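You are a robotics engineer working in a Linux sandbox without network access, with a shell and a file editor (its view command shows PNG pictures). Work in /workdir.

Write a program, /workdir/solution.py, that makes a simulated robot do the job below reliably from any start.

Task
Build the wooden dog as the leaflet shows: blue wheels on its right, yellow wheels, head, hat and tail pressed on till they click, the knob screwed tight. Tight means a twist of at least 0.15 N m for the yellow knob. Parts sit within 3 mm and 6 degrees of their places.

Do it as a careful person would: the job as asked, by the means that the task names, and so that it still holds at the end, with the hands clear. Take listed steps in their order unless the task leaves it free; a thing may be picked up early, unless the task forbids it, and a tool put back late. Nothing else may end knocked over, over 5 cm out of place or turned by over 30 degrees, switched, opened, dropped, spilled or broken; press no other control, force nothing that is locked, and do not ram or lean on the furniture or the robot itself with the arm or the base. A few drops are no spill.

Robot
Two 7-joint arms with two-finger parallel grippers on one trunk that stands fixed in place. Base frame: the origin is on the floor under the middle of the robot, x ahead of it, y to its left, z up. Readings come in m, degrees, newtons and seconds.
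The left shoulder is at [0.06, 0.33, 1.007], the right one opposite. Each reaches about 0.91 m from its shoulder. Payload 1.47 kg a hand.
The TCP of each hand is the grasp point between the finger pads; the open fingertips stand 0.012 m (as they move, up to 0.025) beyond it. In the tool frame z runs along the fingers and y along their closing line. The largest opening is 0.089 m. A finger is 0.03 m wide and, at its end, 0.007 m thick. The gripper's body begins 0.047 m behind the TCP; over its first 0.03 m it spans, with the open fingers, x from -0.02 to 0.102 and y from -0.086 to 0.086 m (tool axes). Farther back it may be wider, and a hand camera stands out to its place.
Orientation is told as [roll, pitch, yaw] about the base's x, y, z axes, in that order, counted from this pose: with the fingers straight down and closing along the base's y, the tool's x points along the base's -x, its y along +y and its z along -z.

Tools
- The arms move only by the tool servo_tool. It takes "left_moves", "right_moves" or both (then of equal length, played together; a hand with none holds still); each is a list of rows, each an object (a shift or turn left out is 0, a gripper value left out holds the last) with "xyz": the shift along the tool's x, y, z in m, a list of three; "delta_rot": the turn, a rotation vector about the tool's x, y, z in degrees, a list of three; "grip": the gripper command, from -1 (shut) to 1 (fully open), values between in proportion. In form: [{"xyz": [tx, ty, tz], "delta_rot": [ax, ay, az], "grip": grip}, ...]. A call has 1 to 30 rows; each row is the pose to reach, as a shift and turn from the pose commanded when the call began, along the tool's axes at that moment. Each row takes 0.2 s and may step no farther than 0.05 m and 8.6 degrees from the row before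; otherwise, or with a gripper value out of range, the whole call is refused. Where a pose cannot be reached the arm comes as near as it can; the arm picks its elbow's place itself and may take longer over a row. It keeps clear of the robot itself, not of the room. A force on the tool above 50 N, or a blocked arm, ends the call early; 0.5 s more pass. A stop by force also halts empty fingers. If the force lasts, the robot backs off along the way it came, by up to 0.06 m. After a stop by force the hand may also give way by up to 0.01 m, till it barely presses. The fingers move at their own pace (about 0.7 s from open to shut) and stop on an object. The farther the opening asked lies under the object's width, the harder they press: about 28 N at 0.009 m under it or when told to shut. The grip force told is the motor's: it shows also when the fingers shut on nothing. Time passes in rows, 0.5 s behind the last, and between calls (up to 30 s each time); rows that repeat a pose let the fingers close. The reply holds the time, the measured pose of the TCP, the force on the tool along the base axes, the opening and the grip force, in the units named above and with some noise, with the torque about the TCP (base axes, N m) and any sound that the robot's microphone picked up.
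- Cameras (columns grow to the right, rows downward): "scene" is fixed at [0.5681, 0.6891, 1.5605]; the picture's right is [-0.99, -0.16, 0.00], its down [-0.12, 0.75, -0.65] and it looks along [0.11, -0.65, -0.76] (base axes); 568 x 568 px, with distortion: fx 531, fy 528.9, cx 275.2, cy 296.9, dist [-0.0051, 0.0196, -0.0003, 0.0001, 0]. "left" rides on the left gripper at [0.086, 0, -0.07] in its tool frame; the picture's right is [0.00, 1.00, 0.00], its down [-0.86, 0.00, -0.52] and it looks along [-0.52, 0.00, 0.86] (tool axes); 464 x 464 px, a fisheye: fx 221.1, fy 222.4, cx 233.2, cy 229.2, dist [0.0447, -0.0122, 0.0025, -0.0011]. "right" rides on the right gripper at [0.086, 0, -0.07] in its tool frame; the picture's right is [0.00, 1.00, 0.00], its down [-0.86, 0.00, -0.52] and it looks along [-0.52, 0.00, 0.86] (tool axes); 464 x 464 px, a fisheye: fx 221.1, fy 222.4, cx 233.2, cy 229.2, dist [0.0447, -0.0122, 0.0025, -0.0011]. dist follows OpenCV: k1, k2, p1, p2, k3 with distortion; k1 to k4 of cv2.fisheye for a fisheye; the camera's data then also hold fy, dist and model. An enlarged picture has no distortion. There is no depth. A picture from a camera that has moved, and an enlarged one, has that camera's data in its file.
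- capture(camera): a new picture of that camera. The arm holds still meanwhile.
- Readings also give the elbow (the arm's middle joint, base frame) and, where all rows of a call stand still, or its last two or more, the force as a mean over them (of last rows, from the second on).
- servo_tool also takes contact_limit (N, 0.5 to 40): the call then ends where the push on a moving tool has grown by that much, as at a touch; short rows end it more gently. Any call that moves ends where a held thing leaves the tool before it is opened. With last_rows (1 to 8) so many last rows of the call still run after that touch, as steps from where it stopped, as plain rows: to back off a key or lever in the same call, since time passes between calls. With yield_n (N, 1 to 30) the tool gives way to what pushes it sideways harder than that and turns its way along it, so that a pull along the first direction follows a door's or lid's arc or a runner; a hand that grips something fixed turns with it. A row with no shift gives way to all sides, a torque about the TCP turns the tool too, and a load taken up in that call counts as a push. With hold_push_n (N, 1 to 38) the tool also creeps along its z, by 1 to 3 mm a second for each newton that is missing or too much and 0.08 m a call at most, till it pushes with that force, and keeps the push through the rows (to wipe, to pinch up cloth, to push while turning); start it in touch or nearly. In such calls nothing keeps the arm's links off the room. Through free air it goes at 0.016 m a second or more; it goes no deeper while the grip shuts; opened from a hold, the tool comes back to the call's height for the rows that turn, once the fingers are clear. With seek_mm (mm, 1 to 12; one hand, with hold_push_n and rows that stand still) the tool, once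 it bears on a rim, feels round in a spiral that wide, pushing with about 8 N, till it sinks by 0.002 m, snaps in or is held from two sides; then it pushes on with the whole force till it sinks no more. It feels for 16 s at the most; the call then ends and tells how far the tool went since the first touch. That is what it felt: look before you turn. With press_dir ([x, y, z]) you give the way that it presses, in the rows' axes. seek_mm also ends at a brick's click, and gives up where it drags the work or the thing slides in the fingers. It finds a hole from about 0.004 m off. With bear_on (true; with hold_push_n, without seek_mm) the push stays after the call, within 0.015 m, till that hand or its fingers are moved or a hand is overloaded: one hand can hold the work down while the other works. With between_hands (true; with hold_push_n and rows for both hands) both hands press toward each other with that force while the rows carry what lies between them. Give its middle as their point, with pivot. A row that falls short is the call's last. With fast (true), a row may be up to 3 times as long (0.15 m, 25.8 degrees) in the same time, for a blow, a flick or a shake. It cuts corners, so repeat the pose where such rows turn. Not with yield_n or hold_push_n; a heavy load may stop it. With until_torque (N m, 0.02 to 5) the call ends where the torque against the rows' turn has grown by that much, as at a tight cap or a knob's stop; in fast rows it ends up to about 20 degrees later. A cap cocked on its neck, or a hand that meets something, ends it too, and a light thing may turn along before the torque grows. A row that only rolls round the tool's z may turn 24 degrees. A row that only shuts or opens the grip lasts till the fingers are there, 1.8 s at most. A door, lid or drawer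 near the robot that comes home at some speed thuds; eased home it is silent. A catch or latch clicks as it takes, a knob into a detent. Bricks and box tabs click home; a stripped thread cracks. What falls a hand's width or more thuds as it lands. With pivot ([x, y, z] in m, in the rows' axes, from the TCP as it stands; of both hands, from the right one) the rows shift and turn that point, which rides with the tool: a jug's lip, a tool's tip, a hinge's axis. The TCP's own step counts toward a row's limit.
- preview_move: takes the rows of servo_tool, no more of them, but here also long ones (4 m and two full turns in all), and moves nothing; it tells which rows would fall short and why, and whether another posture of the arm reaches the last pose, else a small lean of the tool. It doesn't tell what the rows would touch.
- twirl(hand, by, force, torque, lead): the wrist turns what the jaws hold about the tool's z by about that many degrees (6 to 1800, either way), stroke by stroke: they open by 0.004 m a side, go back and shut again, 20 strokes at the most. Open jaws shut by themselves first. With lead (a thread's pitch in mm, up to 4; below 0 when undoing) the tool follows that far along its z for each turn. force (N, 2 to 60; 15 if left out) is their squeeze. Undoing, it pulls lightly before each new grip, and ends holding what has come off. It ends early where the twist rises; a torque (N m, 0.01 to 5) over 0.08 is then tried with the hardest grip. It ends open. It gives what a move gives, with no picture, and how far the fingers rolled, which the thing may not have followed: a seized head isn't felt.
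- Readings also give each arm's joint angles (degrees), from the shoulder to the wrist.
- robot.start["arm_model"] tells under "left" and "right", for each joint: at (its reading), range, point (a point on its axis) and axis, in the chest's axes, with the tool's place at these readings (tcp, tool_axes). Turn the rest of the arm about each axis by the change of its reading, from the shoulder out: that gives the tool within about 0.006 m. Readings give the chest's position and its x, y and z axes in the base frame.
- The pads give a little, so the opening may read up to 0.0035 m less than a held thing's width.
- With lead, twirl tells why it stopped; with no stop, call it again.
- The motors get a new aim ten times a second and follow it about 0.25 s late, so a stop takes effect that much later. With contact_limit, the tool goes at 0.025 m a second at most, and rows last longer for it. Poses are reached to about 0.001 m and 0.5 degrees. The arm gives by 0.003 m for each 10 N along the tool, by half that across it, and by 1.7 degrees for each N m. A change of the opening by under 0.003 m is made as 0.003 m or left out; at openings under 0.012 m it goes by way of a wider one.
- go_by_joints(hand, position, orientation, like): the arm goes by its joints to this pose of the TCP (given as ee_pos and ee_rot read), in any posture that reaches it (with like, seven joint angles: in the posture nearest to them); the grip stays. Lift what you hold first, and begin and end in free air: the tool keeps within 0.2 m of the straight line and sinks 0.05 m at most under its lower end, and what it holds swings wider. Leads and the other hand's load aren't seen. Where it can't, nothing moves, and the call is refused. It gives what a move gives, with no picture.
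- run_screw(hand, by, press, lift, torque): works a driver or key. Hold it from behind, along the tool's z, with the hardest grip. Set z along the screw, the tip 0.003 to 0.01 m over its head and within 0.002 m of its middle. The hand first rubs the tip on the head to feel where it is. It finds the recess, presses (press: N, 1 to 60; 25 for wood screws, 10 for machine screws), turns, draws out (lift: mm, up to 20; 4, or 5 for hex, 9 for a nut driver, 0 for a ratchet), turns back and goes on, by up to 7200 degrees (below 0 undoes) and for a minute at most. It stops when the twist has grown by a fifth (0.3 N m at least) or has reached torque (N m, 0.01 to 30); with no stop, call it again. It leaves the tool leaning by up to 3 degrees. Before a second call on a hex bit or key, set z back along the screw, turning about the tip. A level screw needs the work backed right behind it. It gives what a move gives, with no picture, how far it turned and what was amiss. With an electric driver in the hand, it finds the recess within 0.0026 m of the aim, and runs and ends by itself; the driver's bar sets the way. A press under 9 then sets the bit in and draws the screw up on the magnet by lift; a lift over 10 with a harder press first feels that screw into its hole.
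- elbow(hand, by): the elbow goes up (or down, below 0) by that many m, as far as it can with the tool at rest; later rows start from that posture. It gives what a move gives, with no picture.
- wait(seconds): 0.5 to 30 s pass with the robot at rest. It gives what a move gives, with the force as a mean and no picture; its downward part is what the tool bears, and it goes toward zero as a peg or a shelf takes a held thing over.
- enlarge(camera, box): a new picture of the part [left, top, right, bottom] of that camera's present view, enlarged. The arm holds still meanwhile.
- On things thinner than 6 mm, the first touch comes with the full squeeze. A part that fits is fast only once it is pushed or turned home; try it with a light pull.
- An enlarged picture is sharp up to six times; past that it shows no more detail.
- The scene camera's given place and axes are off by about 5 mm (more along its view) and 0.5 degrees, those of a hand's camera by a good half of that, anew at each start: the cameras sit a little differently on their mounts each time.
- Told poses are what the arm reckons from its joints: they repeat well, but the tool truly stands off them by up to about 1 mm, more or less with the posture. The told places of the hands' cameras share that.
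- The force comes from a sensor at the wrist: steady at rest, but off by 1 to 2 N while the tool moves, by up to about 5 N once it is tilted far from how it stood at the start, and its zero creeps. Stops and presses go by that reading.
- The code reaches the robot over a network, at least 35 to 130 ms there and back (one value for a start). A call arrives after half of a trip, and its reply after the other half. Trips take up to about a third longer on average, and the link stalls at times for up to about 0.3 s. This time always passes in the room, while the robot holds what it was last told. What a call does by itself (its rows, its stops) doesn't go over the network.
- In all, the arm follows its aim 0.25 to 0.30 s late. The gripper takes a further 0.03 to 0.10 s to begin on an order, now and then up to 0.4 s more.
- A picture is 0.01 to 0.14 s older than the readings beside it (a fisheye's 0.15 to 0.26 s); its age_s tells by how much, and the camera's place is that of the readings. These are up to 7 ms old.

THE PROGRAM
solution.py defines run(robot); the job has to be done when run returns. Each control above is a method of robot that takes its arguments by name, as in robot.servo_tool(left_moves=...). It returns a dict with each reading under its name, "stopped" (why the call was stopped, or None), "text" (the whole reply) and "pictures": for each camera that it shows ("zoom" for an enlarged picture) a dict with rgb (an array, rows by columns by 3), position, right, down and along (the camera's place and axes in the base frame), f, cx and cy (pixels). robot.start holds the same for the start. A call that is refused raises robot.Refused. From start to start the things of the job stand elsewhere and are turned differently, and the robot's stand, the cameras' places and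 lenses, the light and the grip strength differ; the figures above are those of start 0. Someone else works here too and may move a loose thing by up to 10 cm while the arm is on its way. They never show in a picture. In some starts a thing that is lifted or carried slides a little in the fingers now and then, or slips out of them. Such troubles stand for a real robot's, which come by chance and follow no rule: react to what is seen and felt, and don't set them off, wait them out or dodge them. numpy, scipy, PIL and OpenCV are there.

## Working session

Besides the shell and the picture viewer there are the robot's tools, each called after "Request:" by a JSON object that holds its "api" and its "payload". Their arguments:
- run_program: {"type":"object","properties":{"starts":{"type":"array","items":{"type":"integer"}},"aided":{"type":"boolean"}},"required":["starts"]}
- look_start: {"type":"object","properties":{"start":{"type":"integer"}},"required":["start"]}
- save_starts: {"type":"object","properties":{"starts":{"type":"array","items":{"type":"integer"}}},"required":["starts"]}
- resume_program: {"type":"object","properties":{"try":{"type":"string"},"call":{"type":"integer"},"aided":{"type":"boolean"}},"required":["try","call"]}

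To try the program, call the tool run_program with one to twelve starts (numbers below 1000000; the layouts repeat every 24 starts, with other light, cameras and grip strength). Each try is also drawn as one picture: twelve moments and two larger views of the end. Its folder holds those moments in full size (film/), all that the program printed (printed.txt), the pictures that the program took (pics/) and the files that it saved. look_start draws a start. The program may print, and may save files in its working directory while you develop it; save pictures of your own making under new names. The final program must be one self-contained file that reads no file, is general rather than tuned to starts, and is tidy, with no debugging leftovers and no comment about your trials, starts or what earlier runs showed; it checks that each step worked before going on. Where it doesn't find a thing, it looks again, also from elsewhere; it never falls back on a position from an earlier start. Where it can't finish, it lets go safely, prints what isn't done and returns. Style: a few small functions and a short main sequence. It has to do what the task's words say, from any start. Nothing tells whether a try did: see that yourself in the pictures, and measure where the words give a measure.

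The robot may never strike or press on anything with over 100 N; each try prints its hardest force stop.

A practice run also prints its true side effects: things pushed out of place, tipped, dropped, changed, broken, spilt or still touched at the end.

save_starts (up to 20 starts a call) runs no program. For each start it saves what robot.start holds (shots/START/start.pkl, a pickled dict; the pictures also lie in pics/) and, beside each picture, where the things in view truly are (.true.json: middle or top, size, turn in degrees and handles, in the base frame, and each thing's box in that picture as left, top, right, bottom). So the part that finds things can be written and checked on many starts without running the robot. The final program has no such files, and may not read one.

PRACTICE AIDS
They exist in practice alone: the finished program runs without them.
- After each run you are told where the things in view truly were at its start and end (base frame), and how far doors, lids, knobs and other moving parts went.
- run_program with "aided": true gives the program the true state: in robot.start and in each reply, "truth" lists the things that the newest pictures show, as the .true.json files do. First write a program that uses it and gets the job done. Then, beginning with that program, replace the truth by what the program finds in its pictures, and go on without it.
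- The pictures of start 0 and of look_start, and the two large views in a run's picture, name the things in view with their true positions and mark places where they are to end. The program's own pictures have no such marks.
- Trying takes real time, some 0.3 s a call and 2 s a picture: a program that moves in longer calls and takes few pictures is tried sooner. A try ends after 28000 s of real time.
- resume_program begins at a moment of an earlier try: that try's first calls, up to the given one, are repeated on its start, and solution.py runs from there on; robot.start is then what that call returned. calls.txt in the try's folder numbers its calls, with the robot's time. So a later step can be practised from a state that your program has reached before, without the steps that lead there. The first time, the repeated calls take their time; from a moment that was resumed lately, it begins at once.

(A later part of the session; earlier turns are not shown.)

```bash
cd /workdir && ls && ls runs | tail -8 && for s in 6 10; do echo == $s; grep -E "INJECT|DRAG|MISHAP|SEATED|STEP|PICK|tap" runs/026_start$s/log.txt | head -60; done
```

```text
dev
log.txt
mont.py
pics
runs
shots
solution.py
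src
src_016
src_018
src_020
src_021
start0
truth.py
025_start4
025_start5
025_start6
025_start7
025_start8
025_start9
026_start10
026_start6
== 6
STEP 0 finding the parts call 0
STEP 1 putting the tail on call 20
INJECT drag tail
    DRAG tail
DRAGGED tail [-19.21   1.53  11.69] meant [-25.   0.   0.] up [ 0. -0.  1.] [-0.99 -0.   -0.1 ]
    PICK tail left lean 66 -> 30 w20 tcp [-19.16   0.    24.18] to [636. 280. 717.] [0. 0. 1.]
    PICK tail left lean 0 -> 0 w20 tcp [ 0.    0.   28.49] to [565.64  70.89 754.8 ] [ 0. -0.  1.]
INJECT offset ('tail', 418)
    SEATED tail True [-0.22  0.12  0.54 -0.04  0.06 -0.06]
STEP 2 putting the saddle on call 112
INJECT drag saddle
    DRAG saddle
DRAGGED saddle [-9.96 -1.92 -6.9 ] meant [-25.   0.   0.] up [-0.    0.01  1.  ] [-0.01  0.49  0.87]
    PICK saddle right lean 1 -> 30 w50 tcp [ 0.    9.31 34.13] to [ 604. -208.  710.] [0. 0. 1.]
    PICK saddle right lean 15 -> 15 w58 tcp [-3.55  0.   27.27] to [625.57  92.71 739.08] [ 0. -0.  1.]
INJECT offset ('saddle', 689)
INJECT takeoff saddle
    PICK saddle left lean 0 -> 0 w58 tcp [ 0.    0.   24.23] to [625.11  93.18 741.66] [ 0. -0.  1.]
MISHAP made to doubt
    PICK saddle left lean 0 -> 0 w58 tcp [ 0.    0.   24.23] to [625.85  93.68 738.95] [0. 0. 1.]
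    SEATED saddle True [ 0.23 -0.45  0.26  0.06 -0.03  0.06]
== 10
STEP 0 finding the parts call 0
STEP 1 putting the tail on call 20
INJECT drag tail
    DRAG tail
DRAGGED tail [  9.13 -29.96   0.17] meant [  0. -25.   0.] up [-0.99  0.   -0.1 ] [-0.99  0.   -0.1 ]
    PICK tail left lean 0 -> 0 w48 tcp [-16.74   0.    22.03] to [644.   311.29 721.8 ] [-0.99  0.   -0.1 ]
    PICK tail left lean 66 -> 30 w20 tcp [-19.16   0.    24.18] to [644. 256. 717.] [0. 0. 1.]
    PICK tail left lean 15 -> 15 w20 tcp [-5.25  1.41 31.28] to [655.85  -3.58 754.53] [0. 0. 1.]
INJECT offset ('tail', 537)
INJECT takeoff tail
    PICK tail left lean 15 -> 15 w20 tcp [-5.43  0.   31.28] to [656.43  -0.7  759.18] [-0.  0.  1.]
MISHAP made to doubt
    PICK tail right lean 0 -> 0 w20 tcp [-6.06 -3.5  31.99] to [653.7   -0.74 754.49] [0. 0. 1.]
    SEATED tail True [-0.01 -0.1   0.45  0.09 -0.12  0.1 ]
STEP 2 putting the saddle on call 182
INJECT drag saddle
    DRAG saddle
DRAGGED saddle [-16.1  -32.33   0.03] meant [-12.5  -21.65   0.  ] up [-0.   -0.01  1.  ] [ 0. -0.  1.]
    PICK saddle right lean 15 -> 15 w58 tcp [ 3.55  0.   27.27] to [635.65  62.45 739.07] [ 0. -0.  1.]
INJECT offset ('saddle', 784)
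INJECT takeoff saddle
    PICK saddle left lean 0 -> 0 w58 tcp [ 0.    0.   24.23] to [637.48  62.27 742.33] [0.01 0.   1.  ]
MISHAP made to doubt
    PICK saddle right lean 0 -> 0 w58 tcp [ 0.    0.   24.23] to [636.2   63.84 739.48] [0.01 0.   1.  ]
    SEATED saddle True [ 0.58 -0.31  0.14  0.15  0.23  0.12]
```

```bash
cd /workdir && cp -r src src_026 && wc -l src/* && cat src/a_geo.py src/b_parts.py
```

```text
   86 src/a_geo.py
  100 src/b_parts.py
  169 src/c_vision.py
  215 src/d_arm.py
  121 src/e_bench.py
   73 src/f_search.py
  305 src/g_shop.py
  315 src/h_build.py
 1384 total
"""Builds the wooden dog of the leaflet. Lengths are in mm, angles in degrees, poses are 4 x 4 matrices."""
from contextlib import suppress
from functools import cache, partial
from itertools import chain

import cv2
import numpy as np
from scipy.ndimage import maximum_filter1d
from scipy.optimize import least_squares
from scipy.spatial import ConvexHull
from scipy.spatial.transform import Rotation

X, Y, Z = np.eye(3)
HERE, DOWN = np.eye(4), np.diag([-1.0, 1.0, -1.0, 1.0])
inv, norm = np.linalg.inv, np.linalg.norm


class Failed(Exception):
    """A step did not work."""


# ---------------------------------------------------------------- geometry

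def shift(x=0.0, y=0.0, z=0.0):
    pose = np.eye(4)
    pose[:3, 3] = x, y, z
    return pose


def turn(axis, degrees=1.0):
    pose = np.eye(4)
    pose[:3, :3] = cv2.Rodrigues(np.radians(np.multiply(axis, degrees)))[0]
    return pose


def nudge(six):
    return shift(*six[:3]) @ turn(six[3:])


def apart(a, b):
    """The shift and the turn that lead from pose a to pose b, in a's axes."""
    step = inv(a) @ b
    return np.r_[step[:3, 3], Rotation.from_matrix(step[:3, :3]).as_rotvec(degrees=True)]


def carry(pose, points):
    return points @ pose[:3, :3].T + pose[:3, 3]


class Solid:
    """A convex piece of one paint."""

    def __init__(self, paint, points, at=HERE):
        self.paint, self.points = paint, carry(at, np.array(points, float))
        self.planes = np.unique(ConvexHull(self.points).equations.round(5), axis=0)

    def depth(self, eye, rays):
        slope = rays @ self.planes[:, :3].T + 1e-12
        reach = -(self.planes[:, :3] @ eye + self.planes[:, 3]) / slope
        near, far = np.where(slope < 0, reach, 0).max(1), np.where(slope > 0, reach, np.inf).min(1)
        return np.where(near < far, near, np.inf)


def lathe(paint, profile, at=HERE):
    around = np.radians(np.arange(0, 360, 10))
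    return Solid(paint, [(r * np.cos(a), r * np.sin(a), z) for r, z in profile for a in around], at)


def puck(paint, radius, low, high, chamfer=0.0, at=HERE):
    return lathe(paint, [(radius - chamfer, low), (radius, low + chamfer), (radius, high - chamfer), (radius - chamfer, high)], at)


def spot(paint, radius, at):
    return puck(paint, radius, -0.1, 0.1, at=at)


def ball(paint, radius, at):
    return lathe(paint, [(radius * np.sin(a), radius * np.cos(a)) for a in np.radians(np.arange(10, 180, 20))], at)


def block(paint, low, high, rounding=0.0):
    corners = np.array([(x, y, z) for x in (-1, 1) for y in (-1, 1) for z in (-1, 1)])
    bulge = np.array([(x, y, z) for x in (0, 1, 2) for y in (0, 1, 2) for z in (0, 1, 2) if 2 in (x, y, z)])
    bulge = rounding * (bulge / norm(bulge, axis=1)[:, None] - 1)
    middle, half = np.add(high, low) / 2, np.abs(np.subtract(high, low)) / 2
    return Solid(paint, (middle + corners[:, None] * (half + bulge)).reshape(-1, 3))


# ---------------------------------------------------------------- the parts
# Each part's frame has its origin under its middle, x towards the dog's nose and z up.

def ear(side):
    outline = (10.3, 0), (15, 5), (15, 11), (11.7, 34)
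    return Solid("brown", [(end * x, side * y, z) for end in (-1, 1) for y in (24.4, 29.2) for x, z in outline])


SHAPES = {
    "body": [block("red", (-90, -24, 0), (90, 24, 50), 5), puck("wood", 10, 50, 60, at=shift(66)),
             block("wood", (61, -5, 60), (71, 5, 71.5)), puck("wood", 4, 50, 92, at=shift(-8)),
             puck("wood", 4, 50, 61, at=shift(-74)),
             *(spot("hole", 4.4, shift(x, y, 12) @ turn(X, 90)) for x in (-60, 60) for y in (-24, 24))],
    "blue wheel": [puck("blue", 24, 0, 14, 2.5), puck("wood", 4, 14, 64), puck("wood", 3, 63, 74, 1)],
    "yellow wheel": [puck("yellow", 24, 0, 14, 2.5), spot("white", 8, shift(z=14))],
    "saddle": [block("green", (-25, -29, 16), (25, 29, 21), 1.5), block("green", (-25, -29, 0), (25, -24.6, 20), 1.5),
               block("green", (-25, 24.6, 0), (25, 29, 20), 1.5), spot("hole", 4.4, shift(z=21))],
    "drum": [puck("white", 19.85, 0, 26), puck("blue", 19.9, 1.2, 3.9), puck("blue", 19.9, 22.1, 24.8),
             spot("white", 19, shift(z=25.9)), spot("hole", 4.4, shift(z=26.1))],
    "knob": [lathe("yellow", [(12.3, 0), (13.7, 1.4), (13.7, 15.5), (11.5, 19), (7, 22), (1, 23)])],
    "collar": [puck("gold", 19, 0, 10, 1.8), spot("hole", 10.1, shift(z=10))],
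    "head": [block("red", (-24, -23, 0), (24, 23, 42), 7), block("white", (16, -15, 2.5), (44, 15, 23), 7),
             puck("wood", 3.2, 42, 57), ball("hole", 5, shift(42.5, 0, 17)),
             ball("hole", 4.7, shift(22, -10.7, 29.5)), ball("hole", 4.7, shift(22, 10.7, 29.5))],
    "ears": [block("brown", (-11.7, -29.2, 30), (11.7, 29.2, 35), 1), ear(1), ear(-1), spot("hole", 4, shift(z=35))],
    "hat": [lathe("blue", [(10.2, 0), (11.8, 1.6), (11.8, 17.2), (10.7, 18.3)]), ball("yellow", 3.85, shift(z=21.4))],
    "tail": [lathe("red", [(10, 0), (10, 15.4), (5.1, 35)]), ball("white", 7.6, shift(z=40.6))],
}

# The ways in which a part can lie: the usual ones, and those after a fall.
LYING, FLIPPED, TIPPED = turn(X, 90), turn(X, 180), turn(Y, 90)
RESTS = {
    "body": ([HERE, LYING], [inv(LYING)]),
    "blue wheel": ([HERE], [turn(Y, 109)]),
    "yellow wheel": ([HERE], [FLIPPED, TIPPED, inv(TIPPED)]),
    "saddle": ([HERE], [FLIPPED, LYING, TIPPED, inv(TIPPED)]),
    "drum": ([HERE], [TIPPED]),
    "knob": ([HERE], [TIPPED]),
    "collar": ([HERE], [TIPPED]),
    "head": ([HERE, LYING, inv(LYING)], [inv(TIPPED)]),
    "ears": ([HERE], [FLIPPED, LYING, turn(Y, 98), turn(Y, -98)]),
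    "hat": ([HERE], [TIPPED]),
    "tail": ([HERE, turn(Y, 96)], []),
}
CORNERED = "body", "saddle", "head", "ears"

# Where a part may be pinched: a frame whose z points to the hand, the width there, turns about that z, and a cost.
ALL_ROUND, ACROSS, LENGTHWISE = range(0, 360, 15), (0, 180), (90, 270)
PINCHES = {
    "body": [(shift(-8, 0, 75), 8, ALL_ROUND, 0)],
    "post": [(shift(-8, 0, 77), 8, LENGTHWISE, 0)],
    "lying body": [(shift(x, 6, 25) @ inv(LYING), 50, ACROSS, cost) for x, cost in ((16, 0), (-32, 1.5))],
    "blue wheel": [(shift(z=44), 8, ALL_ROUND, 0)],
    "yellow wheel": [(shift(z=7), 48, ALL_ROUND, 0)],
    "lying yellow wheel": [(shift(z=7), 48, ALL_ROUND, 0), (shift(z=4.5), 48, ALL_ROUND, 1)],
    "saddle": [(shift(z=14), 58, ACROSS, 0), (shift(z=18), 50, LENGTHWISE, 1), (shift(z=6), 58, ACROSS, 2)],
    "drum": [(shift(z=15), 40, ALL_ROUND, 0)],
    "knob": [(shift(z=11), 27.5, ALL_ROUND, 0)],
    "collar": [(shift(z=6), 38, ALL_ROUND, 0)],
    "head": [(shift(z=24), 46, ACROSS, 0), (shift(11.5, 0, 17), 71, LENGTHWISE, 0.5)],
    "ears": [(shift(z=24), 58.4, ACROSS, 0), (shift(z=32), 23.4, LENGTHWISE, 1), (shift(z=14), 58.4, ACROSS, 2)],
    "hat": [(shift(z=11), 23.6, ALL_ROUND, 0)],
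    "tail": [(shift(z=11), 20, ALL_ROUND, 0)],
    "lying tail": [(shift(z=11), 20, ACROSS, 0), (shift(2, 0, 24) @ turn(Y, -96), 48.5, (75, 90, 105, 255, 270, 285), 0.5)],
}

# Where a part belongs in the body's frame, and how far above that its hole meets the peg.
WHEEL_SEATS = {kind: [shift(x, y, 12) @ turn(X, -90) for x in (60, -60)] for kind, y in (("blue wheel", -38), ("yellow wheel", 26))}
SEATS = {"saddle": (shift(-8, 0, 34), 42), "drum": (shift(-8, 0, 55), 37), "knob": (shift(-8, 0, 81), 11),
         "collar": (shift(66, 0, 50), 21.5), "head": (shift(66, 0, 60), 11.5), "ears": (shift(66, 0, 72), 30),
         "hat": (shift(66, 0, 107), 10), "tail": (shift(-74, 0, 50), 11)}


class Thing:
    def __init__(self, kind, pose=HERE):
        self.kind, self.pose, self.solids, self.paints = kind, pose, list(SHAPES[kind]), {SHAPES[kind][0].paint}

    def add(self, kind, seat):
        self.solids += [Solid(solid.paint, solid.points, seat) for solid in SHAPES[kind]]
        self.paints.add(SHAPES[kind][0].paint)

    def placed(self):
        return [(solid, self.pose) for solid in self.solids]

    def points(self, pose=None):
        return carry(self.pose if pose is None else pose, np.concatenate([solid.points for solid in self.solids]))

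    def middle(self):
        return carry(self.pose, self.solids[0].points.mean(0))

    def pinch(self, pose=None):
        lying = (self.pose if pose is None else pose)[2, 2] < 0.7 and "lying " + self.kind in PINCHES
        return "lying " * int(lying) + self.kind

    def alike(self, pose):
        """The pose and those that differ only by the part's symmetry."""
        step = 15 if self.kind not in CORNERED else 180 if self.kind in ("saddle", "ears") else 360
        return np.array([pose @ turn(Z, yaw) for yaw in range(0, 360, step)])
```

```bash
cd /workdir && cat src/c_vision.py src/d_arm.py
```

```text
# ---------------------------------------------------------------- seeing

# Log red/green, log blue/green and brightness of each paint, matt and with a sheen, against those of the wood around it.
PAINTS = dict(red=[(0.92, 0.08, 0.0)], blue=[(-0.8, 0.8, 0.1)], yellow=[(0.05, -0.82, 0.02)], green=[(-0.95, -0.36, 0.0)],
              gold=[(0.12, -0.72, 0.03), (0.15, -0.5, 0.07)], brown=[(0.33, -0.13, -0.1), (0.29, -0.01, -0.08)],
              white=[(-0.12, 0.27, 0.15), (-0.15, 0.29, 0.05)], black=[(-0.12, 0.33, -0.33)])


def likeness(tint, full):
    share = np.clip(tint @ full / (full @ full), 0.85, 1.6)
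    return np.clip(1.1 - norm(tint - share[..., None] * full, axis=2) / norm(full) / 0.7, 0, 1)


def sample(image, at):
    return cv2.remap(image, at.astype(np.float32), None, cv2.INTER_LINEAR, borderMode=cv2.BORDER_REPLICATE)


class Picture:
    """An enlarged picture with its camera's pose. 'Placed' solids are pairs of a solid and its pose."""

    def __init__(self, data, pose):
        self.rgb, self.pose = data["rgb"].astype(np.float32), pose
        self.focal, self.centre = data["f"], np.array([data["cx"], data["cy"]])
        logs = np.log(cv2.GaussianBlur(self.rgb, (0, 0), 0.8) + 4)
        tint = np.dstack([logs[..., 0] - logs[..., 1], logs[..., 2] - logs[..., 1], 0.3 * logs.max(2)])
        wood = np.hypot(tint[..., 0] - 0.14, tint[..., 1] + 0.42) < 0.22
        tint -= np.median(tint[wood] if wood.any() else tint[0], axis=0)
        self.paints = {name: np.max([likeness(tint, np.float32(full)) for full in shades], 0) for name, shades in PAINTS.items()}
        self.paints["blue"] = np.maximum(self.paints["blue"] - 0.3 * self.paints["white"], 0)

    def pixels(self, points):
        seen = carry(inv(self.pose), points)
        return self.centre + self.focal * seen[:, :2] / np.maximum(seen[:, 2:], 1)

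    def rays(self, pixels):
        return np.c_[(pixels - self.centre) / self.focal, np.ones(len(pixels))] @ self.pose[:3, :3].T

    def foremost(self, pixels, placed):
        """Which of the placed solids shows at each pixel; one past the last where none does."""
        rays, depths = self.rays(pixels), np.full((len(placed) + 1, len(pixels)), np.inf)
        depths[-1] = 1e6
        for depth, (solid, pose) in zip(depths, placed):
            outline = self.pixels(carry(pose, solid.points))
            near = ((pixels >= outline.min(0)) & (pixels <= outline.max(0))).all(1)
            depth[near] = solid.depth(carry(inv(pose), self.pose[:3, 3]), rays[near] @ inv(pose)[:3, :3].T)
        return depths.argmin(0)

    def outline(self, solid, pose):
        """Points of a solid along its outline, and the outline's outward normals in the picture."""
        flat = self.pixels(carry(pose, solid.points))
        first = cv2.convexHull(flat.astype(np.float32), returnPoints=False)[:, 0]
        second = np.roll(first, -1)
        sides = flat[second] - flat[first]
        lengths = norm(sides, axis=1) + 1e-9
        along = np.arange(2, min(lengths.sum(), 3000), 4)
        k = np.searchsorted(lengths.cumsum(), along)
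        share = ((along - lengths.cumsum()[k]) / lengths[k] + 1)[:, None]
        points = solid.points[first[k]] * (1 - share) + solid.points[second[k]] * share
        return points, sides[k][:, ::-1] * (1, -1) / lengths[k, None]

    def borders(self, solids, pose, others):
        """The outline points that should show as a change of paint, with the paints inside and outside."""
        placed = [(solid, pose) for solid in solids] + others
        paints = np.array([solid.paint for solid, _ in placed] + ["wood"])
        outlines = [self.outline(solid, pose) for solid in solids]
        points, normals = (np.concatenate(column) for column in zip(*outlines))
        owner = np.repeat(np.arange(len(solids)), [len(outline[0]) for outline in outlines])
        pixels = self.pixels(carry(pose, points))
        front = self.foremost(np.concatenate([pixels + d * normals for d in (-3, -0.3, 0.3, 3)]), placed).reshape(4, -1)
        inner, outer = paints[front[1]], paints[front[2]]
        keep = (front[1] == owner) & (inner != outer) & (paints[front[0]] == inner) & (paints[front[3]] == outer)
        keep &= (np.isin(inner, list(PAINTS)) | np.isin(outer, list(PAINTS))) & (outer != "hand") & (inner != "hand")
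        keep &= ((pixels > 5) & (pixels < np.array(self.rgb.shape[1::-1]) - 6)).all(1)
        return [column[keep] for column in (points, pixels, normals, inner, outer)]

    def edges(self, pixels, normals, inner, outer, reach):
        """Where the paint does change, within reach pixels along the normals, and how plainly. In shade, any sharp edge counts a little."""
        steps = np.arange(-reach - 4, reach + 5)
        lines = pixels[:, None] + steps[:, None] * normals[:, None]
        inside = sum(sample(self.paints[name], lines) * ((inner == name) * 1.0 - (outer == name))[:, None] for name in PAINTS)
        drop = cv2.filter2D(inside, -1, np.array([[1, 1, 1, 1, 0, -1, -1, -1, -1]]) / 4)[:, 4:-4]
        found = pixels + ((drop * (1 - 0.3 * (steps[4:-4] / reach) ** 2)).argmax(1) - reach)[:, None] * normals
        fine = np.linspace(-3, 3, 13)
        for _ in range(2):
            change = (np.diff(sample(self.rgb, found[:, None] + fine[:, None] * normals[:, None]), axis=1) ** 2).sum(2) + 1e-6
            found = found + (change @ (fine[1:] - 0.25) / change.sum(1))[:, None] * normals
        sides = np.log(sample(self.rgb, found[:, None] + np.array([-3.5, -2.5, 2.5, 3.5])[:, None] * normals[:, None]) + 12)
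        contrast = np.abs(sides[:, :2].mean(1) - sides[:, 2:].mean(1)).max(1) * (reach < 6)
        return found, np.maximum(np.clip(2 * drop.max(1) - 0.3, 0, 1), np.clip(2 * contrast - 0.25, 0, 0.35))

    def fit(self, solids, pose, spread, others=(), axes=HERE, reaches=(5, 12, 28)):
        """Moves solids onto their edges, by about spread along and round the axes. Gives the pose and the share that fits.

        Their size may give a little too, so that a small error in it is not taken for a change of distance."""
        frame, spread = axes.copy(), np.r_[spread, 35 / np.ptp(np.concatenate([solid.points for solid in solids]), axis=0).max()]
        frame[:3, 3] = carry(pose, solids[0].points.mean(0))
        within = inv(frame) @ pose

        def moved(change):
            return frame @ nudge(change[:6]) @ np.diag([1 + change[6] / 100] * 3 + [1]) @ within

        def errors(change, points, found, normals):
            return ((self.pixels(carry(moved(change), points)) - found) * normals).sum(1)

        def misfit(change, edges, weight, scale):
            error = errors(change, *edges) / scale
            return np.r_[change / spread, 0.6 * np.sign(error) * np.sqrt(weight * np.log1p(error ** 2))]

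        def attempt(widest):
            change = np.zeros(7)
            for reach in (widest, widest // 2 + 1, widest // 4 + 2, 3):
                points, pixels, normals, inner, outer = self.borders(solids, moved(change), list(others))
                if len(points) < 10:
                    return np.zeros(7), 0.0
                found, weight = self.edges(pixels, normals, inner, outer, reach)
                edges = points, found, normals
                change = least_squares(misfit, change, x_scale=np.minimum(spread, 1), max_nfev=8,
                                       args=(edges, weight, max(reach / 4, 0.8))).x
            return change, np.mean(np.minimum(2 * weight, 1) * (np.abs(errors(change, *edges)) < 1.6))

        change, share = max(map(attempt, reaches), key=lambda result: result[1] - 0.012 * norm(result[0] / spread) ** 2)
        return frame @ nudge(change[:6]) @ within, share

    def ground(self, pixel, height):
        ray = self.rays(np.array([pixel]))[0]
        return self.pose[:3, 3] + ray * (height - self.pose[2, 3]) / ray[2]

    def blobs(self, paints):
        """The middle, the size and the area of each patch of these paints, in pixels."""
        painted, blobs = np.max([self.paints[paint] for paint in paints], 0), []
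        for level in (0.45, 0.75):
            mask = cv2.morphologyEx(np.uint8(painted > level), cv2.MORPH_CLOSE, np.ones((5, 5)))
            found = [(box[:2] + box[2:4] / 2, box[2:4], box[4]) for box in cv2.connectedComponentsWithStats(mask)[2][1:] if box[4] > 25]
            blobs += [blob for blob in found if all(norm(blob[0] - other[0]) > 15 for other in blobs)]
        return blobs

    def sketch(self, solids, pose):
        """The solids' paints as they would show, each with a mask, and the pixel of the masks' corner."""
        clouds = sorted(((carry(pose, s.points), s.paint) for s in solids), key=lambda c: -norm(c[0].mean(0) - self.pose[:3, 3]))
        flats, paints = [self.pixels(points) for points, _ in clouds], [paint for _, paint in clouds]
        low, high = np.concatenate(flats).min(0).astype(int) - 8, np.concatenate(flats).max(0).astype(int) + 9
        drawn = np.zeros(np.minimum(high - low, 900)[::-1], np.uint8)
        for flat, paint in zip(flats, paints):
            cv2.fillConvexPoly(drawn, cv2.convexHull(np.int32(8 * (flat - low))), paints.index(paint) + 1, shift=3)
        return {paint: np.float32(drawn == paints.index(paint) + 1) for paint in set(paints) - {"wood"}}, drawn, low

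    def match(self, solids, pose, play):
        """Slides the solids by up to play pixels till they cover their paints best. Gives the likeness and the pose."""
        masks, drawn, corner = self.sketch(solids, pose)
        around = cv2.dilate(np.float32(drawn > 0), np.ones((11, 11))) - 0.7 * masks.pop("hole", 0)
        cover, size = 0, np.add(drawn.shape[::-1], 2 * play)
        for paint, mask in masks.items():
            window = cv2.warpAffine(self.paints[paint], np.float32(np.c_[np.eye(2), play - corner]), size)
            cover += cv2.matchTemplate(window, mask - around * (1 - mask), cv2.TM_CCORR)
        _, best, _, at = cv2.minMaxLoc(cover / (sum(mask.sum() for mask in masks.values()) + 1))
        middle = carry(pose, solids[0].points.mean(0))
        return best, shift(*self.ground(self.pixels(middle[None])[0] + at - play, middle[2]) - middle) @ pose

    def erase(self, thing):
        _, drawn, corner = self.sketch(thing.solids, thing.pose)
        hidden = cv2.warpAffine(cv2.dilate(drawn, np.ones((5, 5))), np.float32(np.c_[np.eye(2), corner]), self.rgb.shape[1::-1])
        for paint in self.paints.values():
            paint[hidden > 0] = 0

    def shows(self, points):
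        pixels = self.pixels(points)
        return ((pixels > 0) & (pixels < np.array(self.rgb.shape[1::-1]) - 1)).all(1)


# ---------------------------------------------------------------- the arms

OPEN, SLACK = 88.9, 12


def finger_reach(opening):
    """How far the fingertips stand beyond the TCP."""
    return np.sqrt(55 ** 2 - (opening / 2 - 9) ** 2) - 30


def hand_boxes(narrow, wide):
    """The room that the hand takes up, in tool axes, while its fingers go from one opening to the other."""
    tip, inner, outer = finger_reach(narrow), narrow / 2, wide / 2
    finger = [((-15.5, inner, tip - 12), (15.5, outer + 7.5, tip)), ((-15.5, inner, tip - 42), (15.5, outer + 13, tip - 12)),
              ((-15, inner, tip - 58), (15, outer + 28, tip - 42)), ((-15, inner, -95), (15, outer + 48, tip - 58))]
    mirrored = [(np.multiply(low, (1, -1, 1)), np.multiply(high, (1, -1, 1))) for low, high in finger]
    return finger + mirrored + [((-24, -51, -82), (32, 51, -45)), ((-57, -45, -135), (40, 45, -82)),
                                ((40, -16, -100), (114, 16, -64)), ((-45, -45, -260), (45, 45, -135))]


def box_points(low, high, spacing=14):
    ticks = [np.linspace(a, b, int(abs(b - a) / spacing) + 2) for a, b in zip(low, high)]
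    grid = np.stack(np.meshgrid(*ticks), -1).reshape(-1, 3)
    return grid[((grid == low) | (grid == high)).any(1)]


def hand_points(narrow, wide):
    return np.concatenate([box_points(low, high, 6 if high[2] > -25 else 14) for low, high in hand_boxes(narrow, wide)])


class Arm:
    def __init__(self, robot, side):
        self.robot, self.side, self.reading = robot, side, robot.start
        self.held, self.hold, self.clicked, self.shunned = None, HERE, False, []
        model, chest = robot.start["arm_model"][side], np.array(robot.start["chest position"])
        self.at, self.range = np.radians(model["at"]), np.radians(model["range"])
        self.points, self.axes = 1000 * (model["point"] + chest), np.array(model["axis"])
        self.tool = shift(*1000 * (model["tcp"] + chest))
        self.tool[:3, :3] = Rotation.from_matrix(np.transpose(model["tool_axes"])).as_matrix()
        self.shoulder, self.sign = self.points[1], np.sign(self.points[1, 1])
        self.lens = robot.start["pictures"][side]
        camera = shift(*1000 * np.array(self.lens["position"]))
        camera[:3, :3] = Rotation.from_matrix(np.transpose([self.lens[axis] for axis in ("right", "down", "along")])).as_matrix()
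        self.mount = inv(self.pose) @ camera

    def __getitem__(self, name):
        return np.array(self.reading[f"{self.side}_{name}"])

    @property
    def pose(self):
        pose = shift(*1000 * self["ee_pos"])
        pose[:3, :3] = Rotation.from_euler("xyz", self["ee_rot"], degrees=True).as_matrix()
        return pose @ DOWN

    @property
    def opening(self):
        return 1000 * float(self["opening"])

    def forward(self, q):
        """For rows of joint angles: the tool's axes and place, and each joint's point and axis."""
        R, t, points, axes = np.tile(np.eye(3), (len(q), 1, 1)), np.zeros((len(q), 3)), [], []
        for j in range(7):
            points.append(R @ self.points[j] + t)
            axes.append(R @ self.axes[j])
            R = R @ Rotation.from_rotvec(np.outer(q[:, j] - self.at[j], self.axes[j])).as_matrix()
            t = points[-1] - R @ self.points[j]
        return R @ self.tool[:3, :3], R @ self.tool[:3, 3] + t, np.stack(points, 1), np.stack(axes, 1)

    def posture(self, pose):
        """Easy joint angles (radians) for a pose of the tool, or None."""
        q = np.radians([[0, 20, 0, 90, 0, 60, 0], [-40, 40, 50, 90, -45, 60, 0], [40, 40, -50, 90, 45, 60, 0],
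                        [0, 30, 0, 100, 0, -45, 0]])
        wrist = pose[:3, 3] - 247 * pose[:3, 2] - self.shoulder
        q[:, 0] += np.arctan2(wrist[1], wrist[0])
        q[:, [0, 2, 4]] *= np.sign(self.axes[0][2])
        R, t, points, axes = self.forward(q)
        twist = Rotation.from_matrix(pose[:3, :3] @ R.transpose(0, 2, 1)).as_quat()
        q[:, 6] += 2 * np.arctan2((twist[:, :3] * axes[:, 6]).sum(1), twist[:, 3])
        for _ in range(25):
            R, t, points, axes = self.forward(q)
            miss = np.hstack([pose[:3, 3] - t, 200 * Rotation.from_matrix(pose[:3, :3] @ R.transpose(0, 2, 1)).as_rotvec()])
            J = np.concatenate([np.cross(axes, t[:, None] - points), 200 * axes], 2)
            JJ = J.transpose(0, 2, 1) @ J
            change = (J @ np.linalg.solve(JJ + 200 * np.eye(6), miss[..., None]))[..., 0]
            q = q + change / np.maximum(1, 2 * np.abs(change).max(1, keepdims=True))
        q = (q + np.pi) % (2 * np.pi) - np.pi
        room = np.degrees(np.minimum(q - self.range[:, 0], self.range[:, 1] - q).min(1))
        cost = 3 / np.maximum(room, 1) + 20 / np.sqrt(np.abs(np.linalg.eigvalsh(JJ)[:, 0]) + 1) - points[:, 3, 2] / 500
        cost[(norm(miss, axis=1) > 0.5) | (room < 5)] = np.inf
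        return q[cost.argmin()] if np.isfinite(cost.min()) else None

    def wound_up(self):
        """Tells whether the wrist has flipped over where it need not have."""
        easy = self.posture(self.pose)
        return easy is not None and abs(self["joint angles"][4]) > max(105, abs(np.degrees(easy[4])) + 45)

    def strain(self, poses):
        """A rough cost of poses of the tool: stretched out, leaning far over, with the wrist wound up, or where a mishap was."""
        wrist = poses[..., :3, 3] - 247 * poses[..., :3, 2] - self.shoulder
        length = norm(wrist, axis=-1)
        ahead = (wrist * poses[..., :3, 2]).sum(-1) / length
        spare = 645 + 76 * np.sqrt(1 - ahead ** 2) - length
        cost = 20 / np.maximum(spare, 1) + 0.15 * (1 - (wrist * poses[..., :3, 0]).sum(-1) / length) ** 2
        cost += 2 * (1 + poses[..., 2, 2]) ** 2 + 4 * np.minimum(ahead, 0) ** 2
        for pose in self.shunned:
            cost += 1.5 * ((((poses - pose) * (1, 1, 1, 0.008)) ** 2).sum((-1, -2)) < 1)
        return np.where((spare > 12) & (length > 270) & (poses[..., 2, 2] < -0.35), cost, np.inf)

    def way(self, goal):
        """Poses along the straight line to the goal, turning the way round that the wrist allows."""
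        def bearing(place):
            return np.degrees(np.arctan2(*(place - self.shoulder)[1::-1])) + 180

        def numbers(pose):
            lean = np.cross(pose[:3, 2], Z)
            lean *= np.degrees(np.arctan2(norm(lean), -pose[2, 2])) / (norm(lean) + 1e-12)
            yaw = apart(HERE, turn(-lean) @ pose @ DOWN)[5]
            return np.r_[pose[:3, 3], lean, (yaw - bearing(pose[:3, 3]) + 180) % 360 - 180]

        ends = numbers(self.pose), numbers(goal)
        count = int(np.abs((ends[1] - ends[0]) / (24, 24, 24, 6, 6, 6, 6)).max()) + 2
        return np.array([nudge(n[:6]) @ turn(Z, n[6] + bearing(n[:3])) @ DOWN for n in np.linspace(*ends, count)])

    def note(self, reading):
        """Takes in a reply; what the hand holds rides along. Gives the reason of a stop."""
        self.reading = reading
        self.clicked |= any(line.startswith("heard") and ("snap" in line or "click" in line) for line in reading["text"].splitlines())
        if self.held:
            self.held.pose = self.pose @ inv(self.hold)
        return reading["stopped"]

    def rows(self, rows, **options):
        return self.note(self.robot.servo_tool(**{self.side + "_moves": rows}, **options))

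    def follow(self, poses, pace=35, **options):
        """Takes the tool through the poses along straight lines and lets it rest. Gives the reason of a stop."""
        path = [self.pose]
        for pose in poses:
            start, step = path[-1], apart(path[-1], pose)
            count = int(max(norm(step[:3]) / pace, norm(step[3:]) / 7)) + 1
            path += [start @ nudge(step * (i + 1) / count) for i in range(count)]
        for first in range(0, len(path) - 1, 20):
            steps = [apart(path[first], pose) for pose in path[first + 1:first + 21]]
            rows = [dict(xyz=list(step[:3] / 1000), delta_rot=list(step[3:])) for step in steps]
            if self.rows(rows + rows[-1:], **options):
                return self.reading["stopped"]

    def go(self, *poses, pace=35, within=0.5):
        """Like follow, through free air, and makes sure of the last pose."""
        for _ in range(4):
            if self.follow(poses, pace):
                raise Failed(f"the {self.side} arm was stopped: {self.reading['stopped']}")
            poses = poses[-1:]
            if self.miss(poses[0]) < within:
                return
        if self.miss(poses[0]) > within + 2:
            raise Failed(f"the {self.side} arm fell short")

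    def miss(self, pose):
        return norm(apart(self.pose, pose) * (1, 1, 1, 1.5, 1.5, 1.5))

    def descend(self, by, pace=1.5, newtons=3):
        """Goes straight down till the tool touches something. Gives the reason of a stop."""
        return self.follow([shift(z=-by) @ self.pose], pace, contact_limit=newtons)

    def rise(self, height):
        self.follow([shift(z=max(height - self.pose[2, 3], 0)) @ self.pose], 15)

    def jump(self, pose):
        like = self.posture(pose)
        try:
            self.note(self.robot.go_by_joints(
                hand=self.side, position=list(pose[:3, 3] / 1000), **({} if like is None else dict(like=list(np.degrees(like)))),
                orientation=list(Rotation.from_matrix((pose @ DOWN)[:3, :3]).as_euler("xyz", degrees=True))))
        except self.robot.Refused as refusal:
            raise Failed(f"the {self.side} arm found no way: {refusal}")

    def grip(self, opening):
        self.rows([dict(grip=float(np.clip(2 * opening / OPEN - 1, -1, 1)))] * 2)

    def push(self, newtons, rows, slide=np.zeros(3), **options):
        """Pushes straight down with that force, while the tool slides on by so much each row."""
        rows = [dict(xyz=list(i * slide @ self.pose[:3, :3] / 1000)) for i in range(rows)]
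        return self.rows(rows, hold_push_n=newtons, press_dir=list(-self.pose[2, :3]), **options)

    def placed(self):
        return [(block("hand", low, high), self.pose) for low, high in hand_boxes(self.opening - 1, self.opening + 3)[:9]]

    def picture(self, box):
        self.note(self.robot.wait(seconds=0.5))
        return Picture(self.robot.enlarge(camera=self.side, box=box)["pictures"]["zoom"], self.pose @ self.mount)

    def look(self, points):
        """A picture of the part of the fisheye's view that holds the points."""
        seen = carry(inv(self.pose @ self.mount), points)
        aside = norm(seen[:, :2], axis=1, keepdims=True) + 1e-9
        flat = np.clip(self.lens["f"] * np.arctan2(aside, seen[:, 2:]) * seen[:, :2] / aside, (-150, -210), (150, 110))
        half = np.clip(np.ptp(flat, axis=0).max() / 2 + 8, 64, 150)
        middle = np.clip((flat.min(0) + flat.max(0)) / 2, half - 215, 215 - half) + (self.lens["cx"], self.lens["cy"])
        return self.picture(np.r_[middle.round() - round(half), middle.round() + round(half)].astype(int).tolist())

    def calibrate(self):
        """Finds the camera's true place on the hand from a picture of the open fingertips."""
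        outline = (13.3, 12), (15.3, 10), (15.3, -25)
        tips = [Solid("black", [(end * x, side * (self.opening / 2 + y), z) for end in (-1, 1) for y in (1, 7.4) for x, z in outline])
                for side in (-1, 1)]
        rest = [(block("hand", (-20, side * 49, -60), (20, side * 70, -4)), self.pose) for side in (-1, 1)]
        rest.append((block("hand", (-20, -70, -80), (20, 70, -15)), self.pose))
        picture = self.look(carry(self.pose, np.array([(0, -64, 10), (0, 64, 10)])))
        pose, share = picture.fit(tips, self.pose, (5, 5, 5, 0.01, 0.01, 0.01), rest, reaches=(12, 28, 48))
        if share > 0.62:
            self.mount = inv(pose) @ picture.pose
        return share > 0.62
```

```bash
cd /workdir && cat src/e_bench.py src/f_search.py
```

```text
# ---------------------------------------------------------------- the bench

TABLE, TRAY_FLOOR, TRAY_RIM, TRAY_HALF = 705, 710, 719, np.array([135, 150])
CORNER, SIZE = np.array([250, -850]), (1700, 900)


def cells(points):
    """The row and the column of points in the bench's maps, which have a cell for each square mm."""
    at = np.rint(points[..., :2] - CORNER).astype(np.int32)
    return np.clip(at[..., 1], 0, SIZE[0] - 1), np.clip(at[..., 0], 0, SIZE[1] - 1)


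def covered(points):
    mask = np.zeros(SIZE, np.uint8)
    cv2.fillConvexPoly(mask, cv2.convexHull(np.stack(cells(points)[::-1], 1)), 1)
    return mask > 0


def tray_corners(tray, inset=0):
    return carry(tray, np.array([(x, y, 0) for x in (-1, 1) for y in (-1, 1)]) * np.r_[TRAY_HALF - inset, 0])


class Bench:
    """The trays and the things on the table, and where they leave room."""

    def __init__(self, trays):
        self.trays, self.things, self.ground = trays, [], np.full(SIZE, TABLE, np.float32)
        for tray in trays:
            self.ground[covered(tray_corners(tray))] = TRAY_RIM
            self.ground[covered(tray_corners(tray, 6))] = TRAY_FLOOR
        corners = np.concatenate([tray_corners(tray) for tray in trays])
        self.usable = covered(np.r_[corners, corners + (-15, 215, 0)])
        self.back, self.middle = corners[:, 0].max(), corners[:, :2].mean(0)

    def among_parts(self, place, beyond):
        return self.back - 370 < place[0] < self.back + beyond

    def heights(self, without=()):
        """The height of the bench's top, with a wall for the toys and the leaflet that stand behind the parts."""
        behind = np.arange(SIZE[1]) + CORNER[0] - max([self.back] + [thing.middle()[0] + 40 for thing in self.things])
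        heights = np.maximum(self.ground, TABLE + np.float32(np.interp(behind, (8, 10, 40, 110), (0, 65, 75, 280))))
        for thing in self.things:
            for solid, pose in thing.placed() if thing not in without else ():
                points = carry(pose, solid.points)
                under = covered(points)
                heights[under] = np.maximum(heights[under], points[:, 2].max())
        return heights

    def widened(self, margins, without=()):
        heights = self.heights(without)
        return np.dstack([cv2.dilate(heights, cv2.getStructuringElement(cv2.MORPH_ELLIPSE, (2 * m + 1,) * 2)) for m in margins])

    def settle(self, thing, pose):
        """The pose, moved up or down till the thing rests on the table or the tray under its middle."""
        points = thing.points(pose)
        floor = TRAY_FLOOR if np.median(self.ground[cells(points)]) > TABLE else TABLE
        return shift(z=floor - points[:, 2].min()) @ pose

    def room(self, without):
        """How far each cell is from anything that stands up from the floor."""
        return cv2.distanceTransform(np.uint8(self.heights(without) <= TRAY_FLOOR), cv2.DIST_L2, 5)

    def sites(self, half, wish, without=()):
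        """Frames on a flat floor with a free rectangle of that half size round them, and their costs."""
        room = np.minimum(self.room(without), cv2.distanceTransform(np.uint8(self.usable), cv2.DIST_L2, 5))
        places = np.array([(x, y, 0) for x in range(380, 840, 8) for y in range(-560, 761, 8)], float)
        places = places[room[cells(places)] > min(half)]
        places[:, 2] = self.ground[cells(places)]
        patch, frames, costs = box_points((-half[0], -half[1], 0), (*half, 0), 8)[::2], [], []
        for yaw in range(0, 360, 15 if half[0] != half[1] else 30):
            spare = room[cells(places[:, None] + carry(turn(Z, yaw), patch))].min(1)
            cost = np.where(spare > 4, 10 / (spare + 0.1) + norm(places[:, :2] - wish, axis=1) / 150, np.inf)
            while np.isfinite(cost).any():
                frames.append(shift(*places[cost.argmin()]) @ turn(Z, yaw))
                costs.append(cost.min())
                cost[norm(places - frames[-1][:3, 3], axis=1) < 70] = np.inf
        if not frames:
            raise Failed("there is no room on the bench")
        best = np.argsort(costs)[:120]
        return np.array(frames)[best], np.array(costs)[best]


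def lifts(heights, poses, points):
    """How far each pose would have to rise for its points to clear each map of heights."""
    result = np.empty((len(poses), heights.shape[2]))
    for i in range(0, len(poses), 200):
        some = poses[i:i + 200].astype(np.float32)
        cloud = points.astype(np.float32) @ some[:, :3, :3].transpose(0, 2, 1) + some[:, None, :3, 3]
        result[i:i + 200] = (heights[cells(cloud)] - cloud[..., 2:]).max(1)
    return result


@cache
def grips_of(pinch):
    """The poses of the tool in a part's frame that pinch it, with their widths and costs."""
    grips = []
    for frame, width, yaws, extra in PINCHES[pinch]:
        for tilt in {sign * tilt for sign in (1, -1) for tilt in (0, 15, 30, 45, 60, 68, 95, 120, 135, 155)}:
            for aside, depth, cost in ((0, 11, 0), (0, 7.5, 0.1), (0, 4, 0.3), (7, 4, 0.6), (-7, 4, 0.6), (10, 4, 1.2), (-10, 4, 1.2)):
                tool = turn(Y, tilt) @ DOWN @ shift(aside, 0, depth - finger_reach(width))
                grips += [(frame @ turn(Z, yaw) @ tool, width, extra + cost + abs(tilt) / 100) for yaw in yaws]
    return [np.array(column) for column in zip(*grips)]


def transfers(arms, heights, pinch, stages):
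    """The grips that suit a thing at each stage of some courses, their widths, and the cost for each arm, course and grip."""
    grips, widths, costs = grips_of(pinch)
    for stage in stages:
        poses = np.reshape(stage, (-1, 1, 4, 4)) @ grips
        costs = costs + np.array([arm.strain(poses) for arm in arms])
        poses = np.broadcast_to(poses, costs.shape[1:] + (4, 4))
        for width in set(widths):
            some = np.isfinite(costs).any(0) & (widths == width)
            unique, index = np.unique(poses[some].round(2) + 0.0, axis=0, return_inverse=True)
            touching = lifts(heights, unique, hand_points(width, width + SLACK)) > -1.5
            costs[:, some] += np.where(touching, (np.inf, 2, 0.7, 0.2), 0).sum(1)[index.ravel()]
        some = np.isfinite(costs).any((0, 1))
        grips, widths, costs = grips[some], widths[some], costs[..., some]
    return grips, widths, costs


# ---------------------------------------------------------------- finding things

RESTING, LEANING, HELD = (6, 6, 0.7, 0.3, 0.3, 6), (6, 6, 4, 10, 10, 6), (0.9, 0.4, 1.3, 0.8, 1.5, 0.8)


def find_trays(pictures):
    """Lays the pictures flat on the rims' plane and looks on each side for a rectangle of edges of a tray's size."""
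    places = np.stack(np.meshgrid(np.arange(400.0, 920), np.arange(-700.0, 700), TRAY_RIM), -1).reshape(-1, 3)
    edges, weights = 0, 1e-6
    for picture in pictures:
        flat = sample(np.log(picture.rgb.sum(2) + 12), picture.pixels(places).reshape(1400, -1, 2))
        ridge = [np.clip(-cv2.Sobel(cv2.GaussianBlur(flat, (0, 0), 1.5), -1, *way), 0, 0.06) for way in ((2, 0), (0, 2))]
        weight = (picture.shows(places) * np.exp(-norm(places[:, :2] - picture.pose[:2, 3], axis=1) / 150)).reshape(1400, -1, 1)
        edges, weights = edges + weight * np.dstack(ridge), weights + weight
    edges, best = np.float32(edges / weights), {}
    for yaw in range(-20, 21):
        corners, sides = tray_corners(shift(190, 190) @ turn(Z, yaw), 2)[:, :2], np.zeros((2, 381, 381), np.uint8)
        for way, a, b in ((0, 0, 1), (0, 2, 3), (1, 0, 2), (1, 1, 3)):
            cv2.line(sides[way], np.int32(8 * corners[a]), np.int32(8 * corners[b]), 255, 2, cv2.LINE_AA, 3)
        match = cv2.matchTemplate(edges, np.float32(np.dstack(sides)), cv2.TM_CCORR)
        for first in (0, 510):
            _, score, _, (x, y) = cv2.minMaxLoc(match[first:first + 510])
            best[first] = max(best.get(first, ()), (score, x + 590, y + first - 510, yaw))
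    return [shift(x, y) @ turn(Z, yaw) for _, x, y, yaw in best.values()]


def guesses(picture, bench, thing, rest, likely):
    """Poses in which the thing, lying that way, would look like one of the picture's patches of its paints."""
    middle = shift(*-thing.solids[0].points.mean(0))
    for centre, size, area in picture.blobs(thing.paints):
        pose = bench.settle(thing, shift(*picture.ground(centre, TRAY_RIM)) @ rest @ middle)
        place = picture.ground(centre, (pose @ inv(middle))[2, 3])
        masks, drawn, _ = picture.sketch(thing.solids, pose)
        if likely(place) and area > 0.25 * masks[thing.solids[0].paint].sum():
            play = int(np.clip((size.max() - min(drawn.shape)) / 2 + 14, 8, 60))
            for yaw in range(0, 360, 12) if thing.kind in CORNERED or abs(rest[2, 2]) < 0.9 else [0]:
                cover, pose = picture.match(thing.solids, shift(*place) @ turn(Z, yaw) @ rest @ middle, play)
                yield cover, bench.settle(thing, pose), picture


def search(pictures, bench, thing, likely, others=()):
    """The pose at a likely place that suits the pictures best, and how well it does, from 0 to 1."""
    def nearness(picture, pose):
        return (picture.shows(thing.points(pose)).mean() > 0.5) * np.exp(-norm(picture.pose[:2, 3] - pose[:2, 3]) / 150) + 1e-9

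    def trial(odds, pose, picture, spread=RESTING):
        pose, share = picture.fit(thing.solids, pose, spread, others, reaches=(5, 12))
        covers = [(picture.match(thing.solids, pose, 2)[0], weight) for picture in pictures if (weight := nearness(picture, pose)) > 1e-9]
        cover = max(sum(cover * weight for cover, weight in covers), 0) / (sum(weight for _, weight in covers) + 1e-9)
        return odds * cover ** 0.6 * share ** 0.4, pose

    def best_of(trials):
        return max(trials, key=lambda result: result[0])

    def trials_for(rest, odds, count):
        found, tried, trials = [guess for picture in pictures for guess in guesses(picture, bench, thing, rest, likely)], [], []
        for _, pose, picture in sorted(found, key=lambda guess: -guess[0]):
            if len(tried) < count and all(np.abs(apart(pose, other)).max() > 30 for other in tried):
                tried.append(pose)
                trials.append(trial(odds, pose, picture))
        if trials and len(pictures) == 1:
            score, pose = trial(0.89, best_of(trials)[1], pictures[0], LEANING)
            trials += [(score, pose)] * int(pose[2, :3] @ rest[2, :3] < 0.99)
        return trials

    results, (usual, fallen) = [(0.0, thing.pose)], RESTS[thing.kind]
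    if thing.pose is not HERE:
        results.append(trial(1, thing.pose, max(pictures, key=lambda picture: nearness(picture, thing.pose))))
    for rest, odds, count in [(rest, 1, 3) for rest in usual] + [(rest, 0.89, 2) for rest in fallen]:
        results += trials_for(rest, odds, count)
    return best_of(results)[::-1]
```

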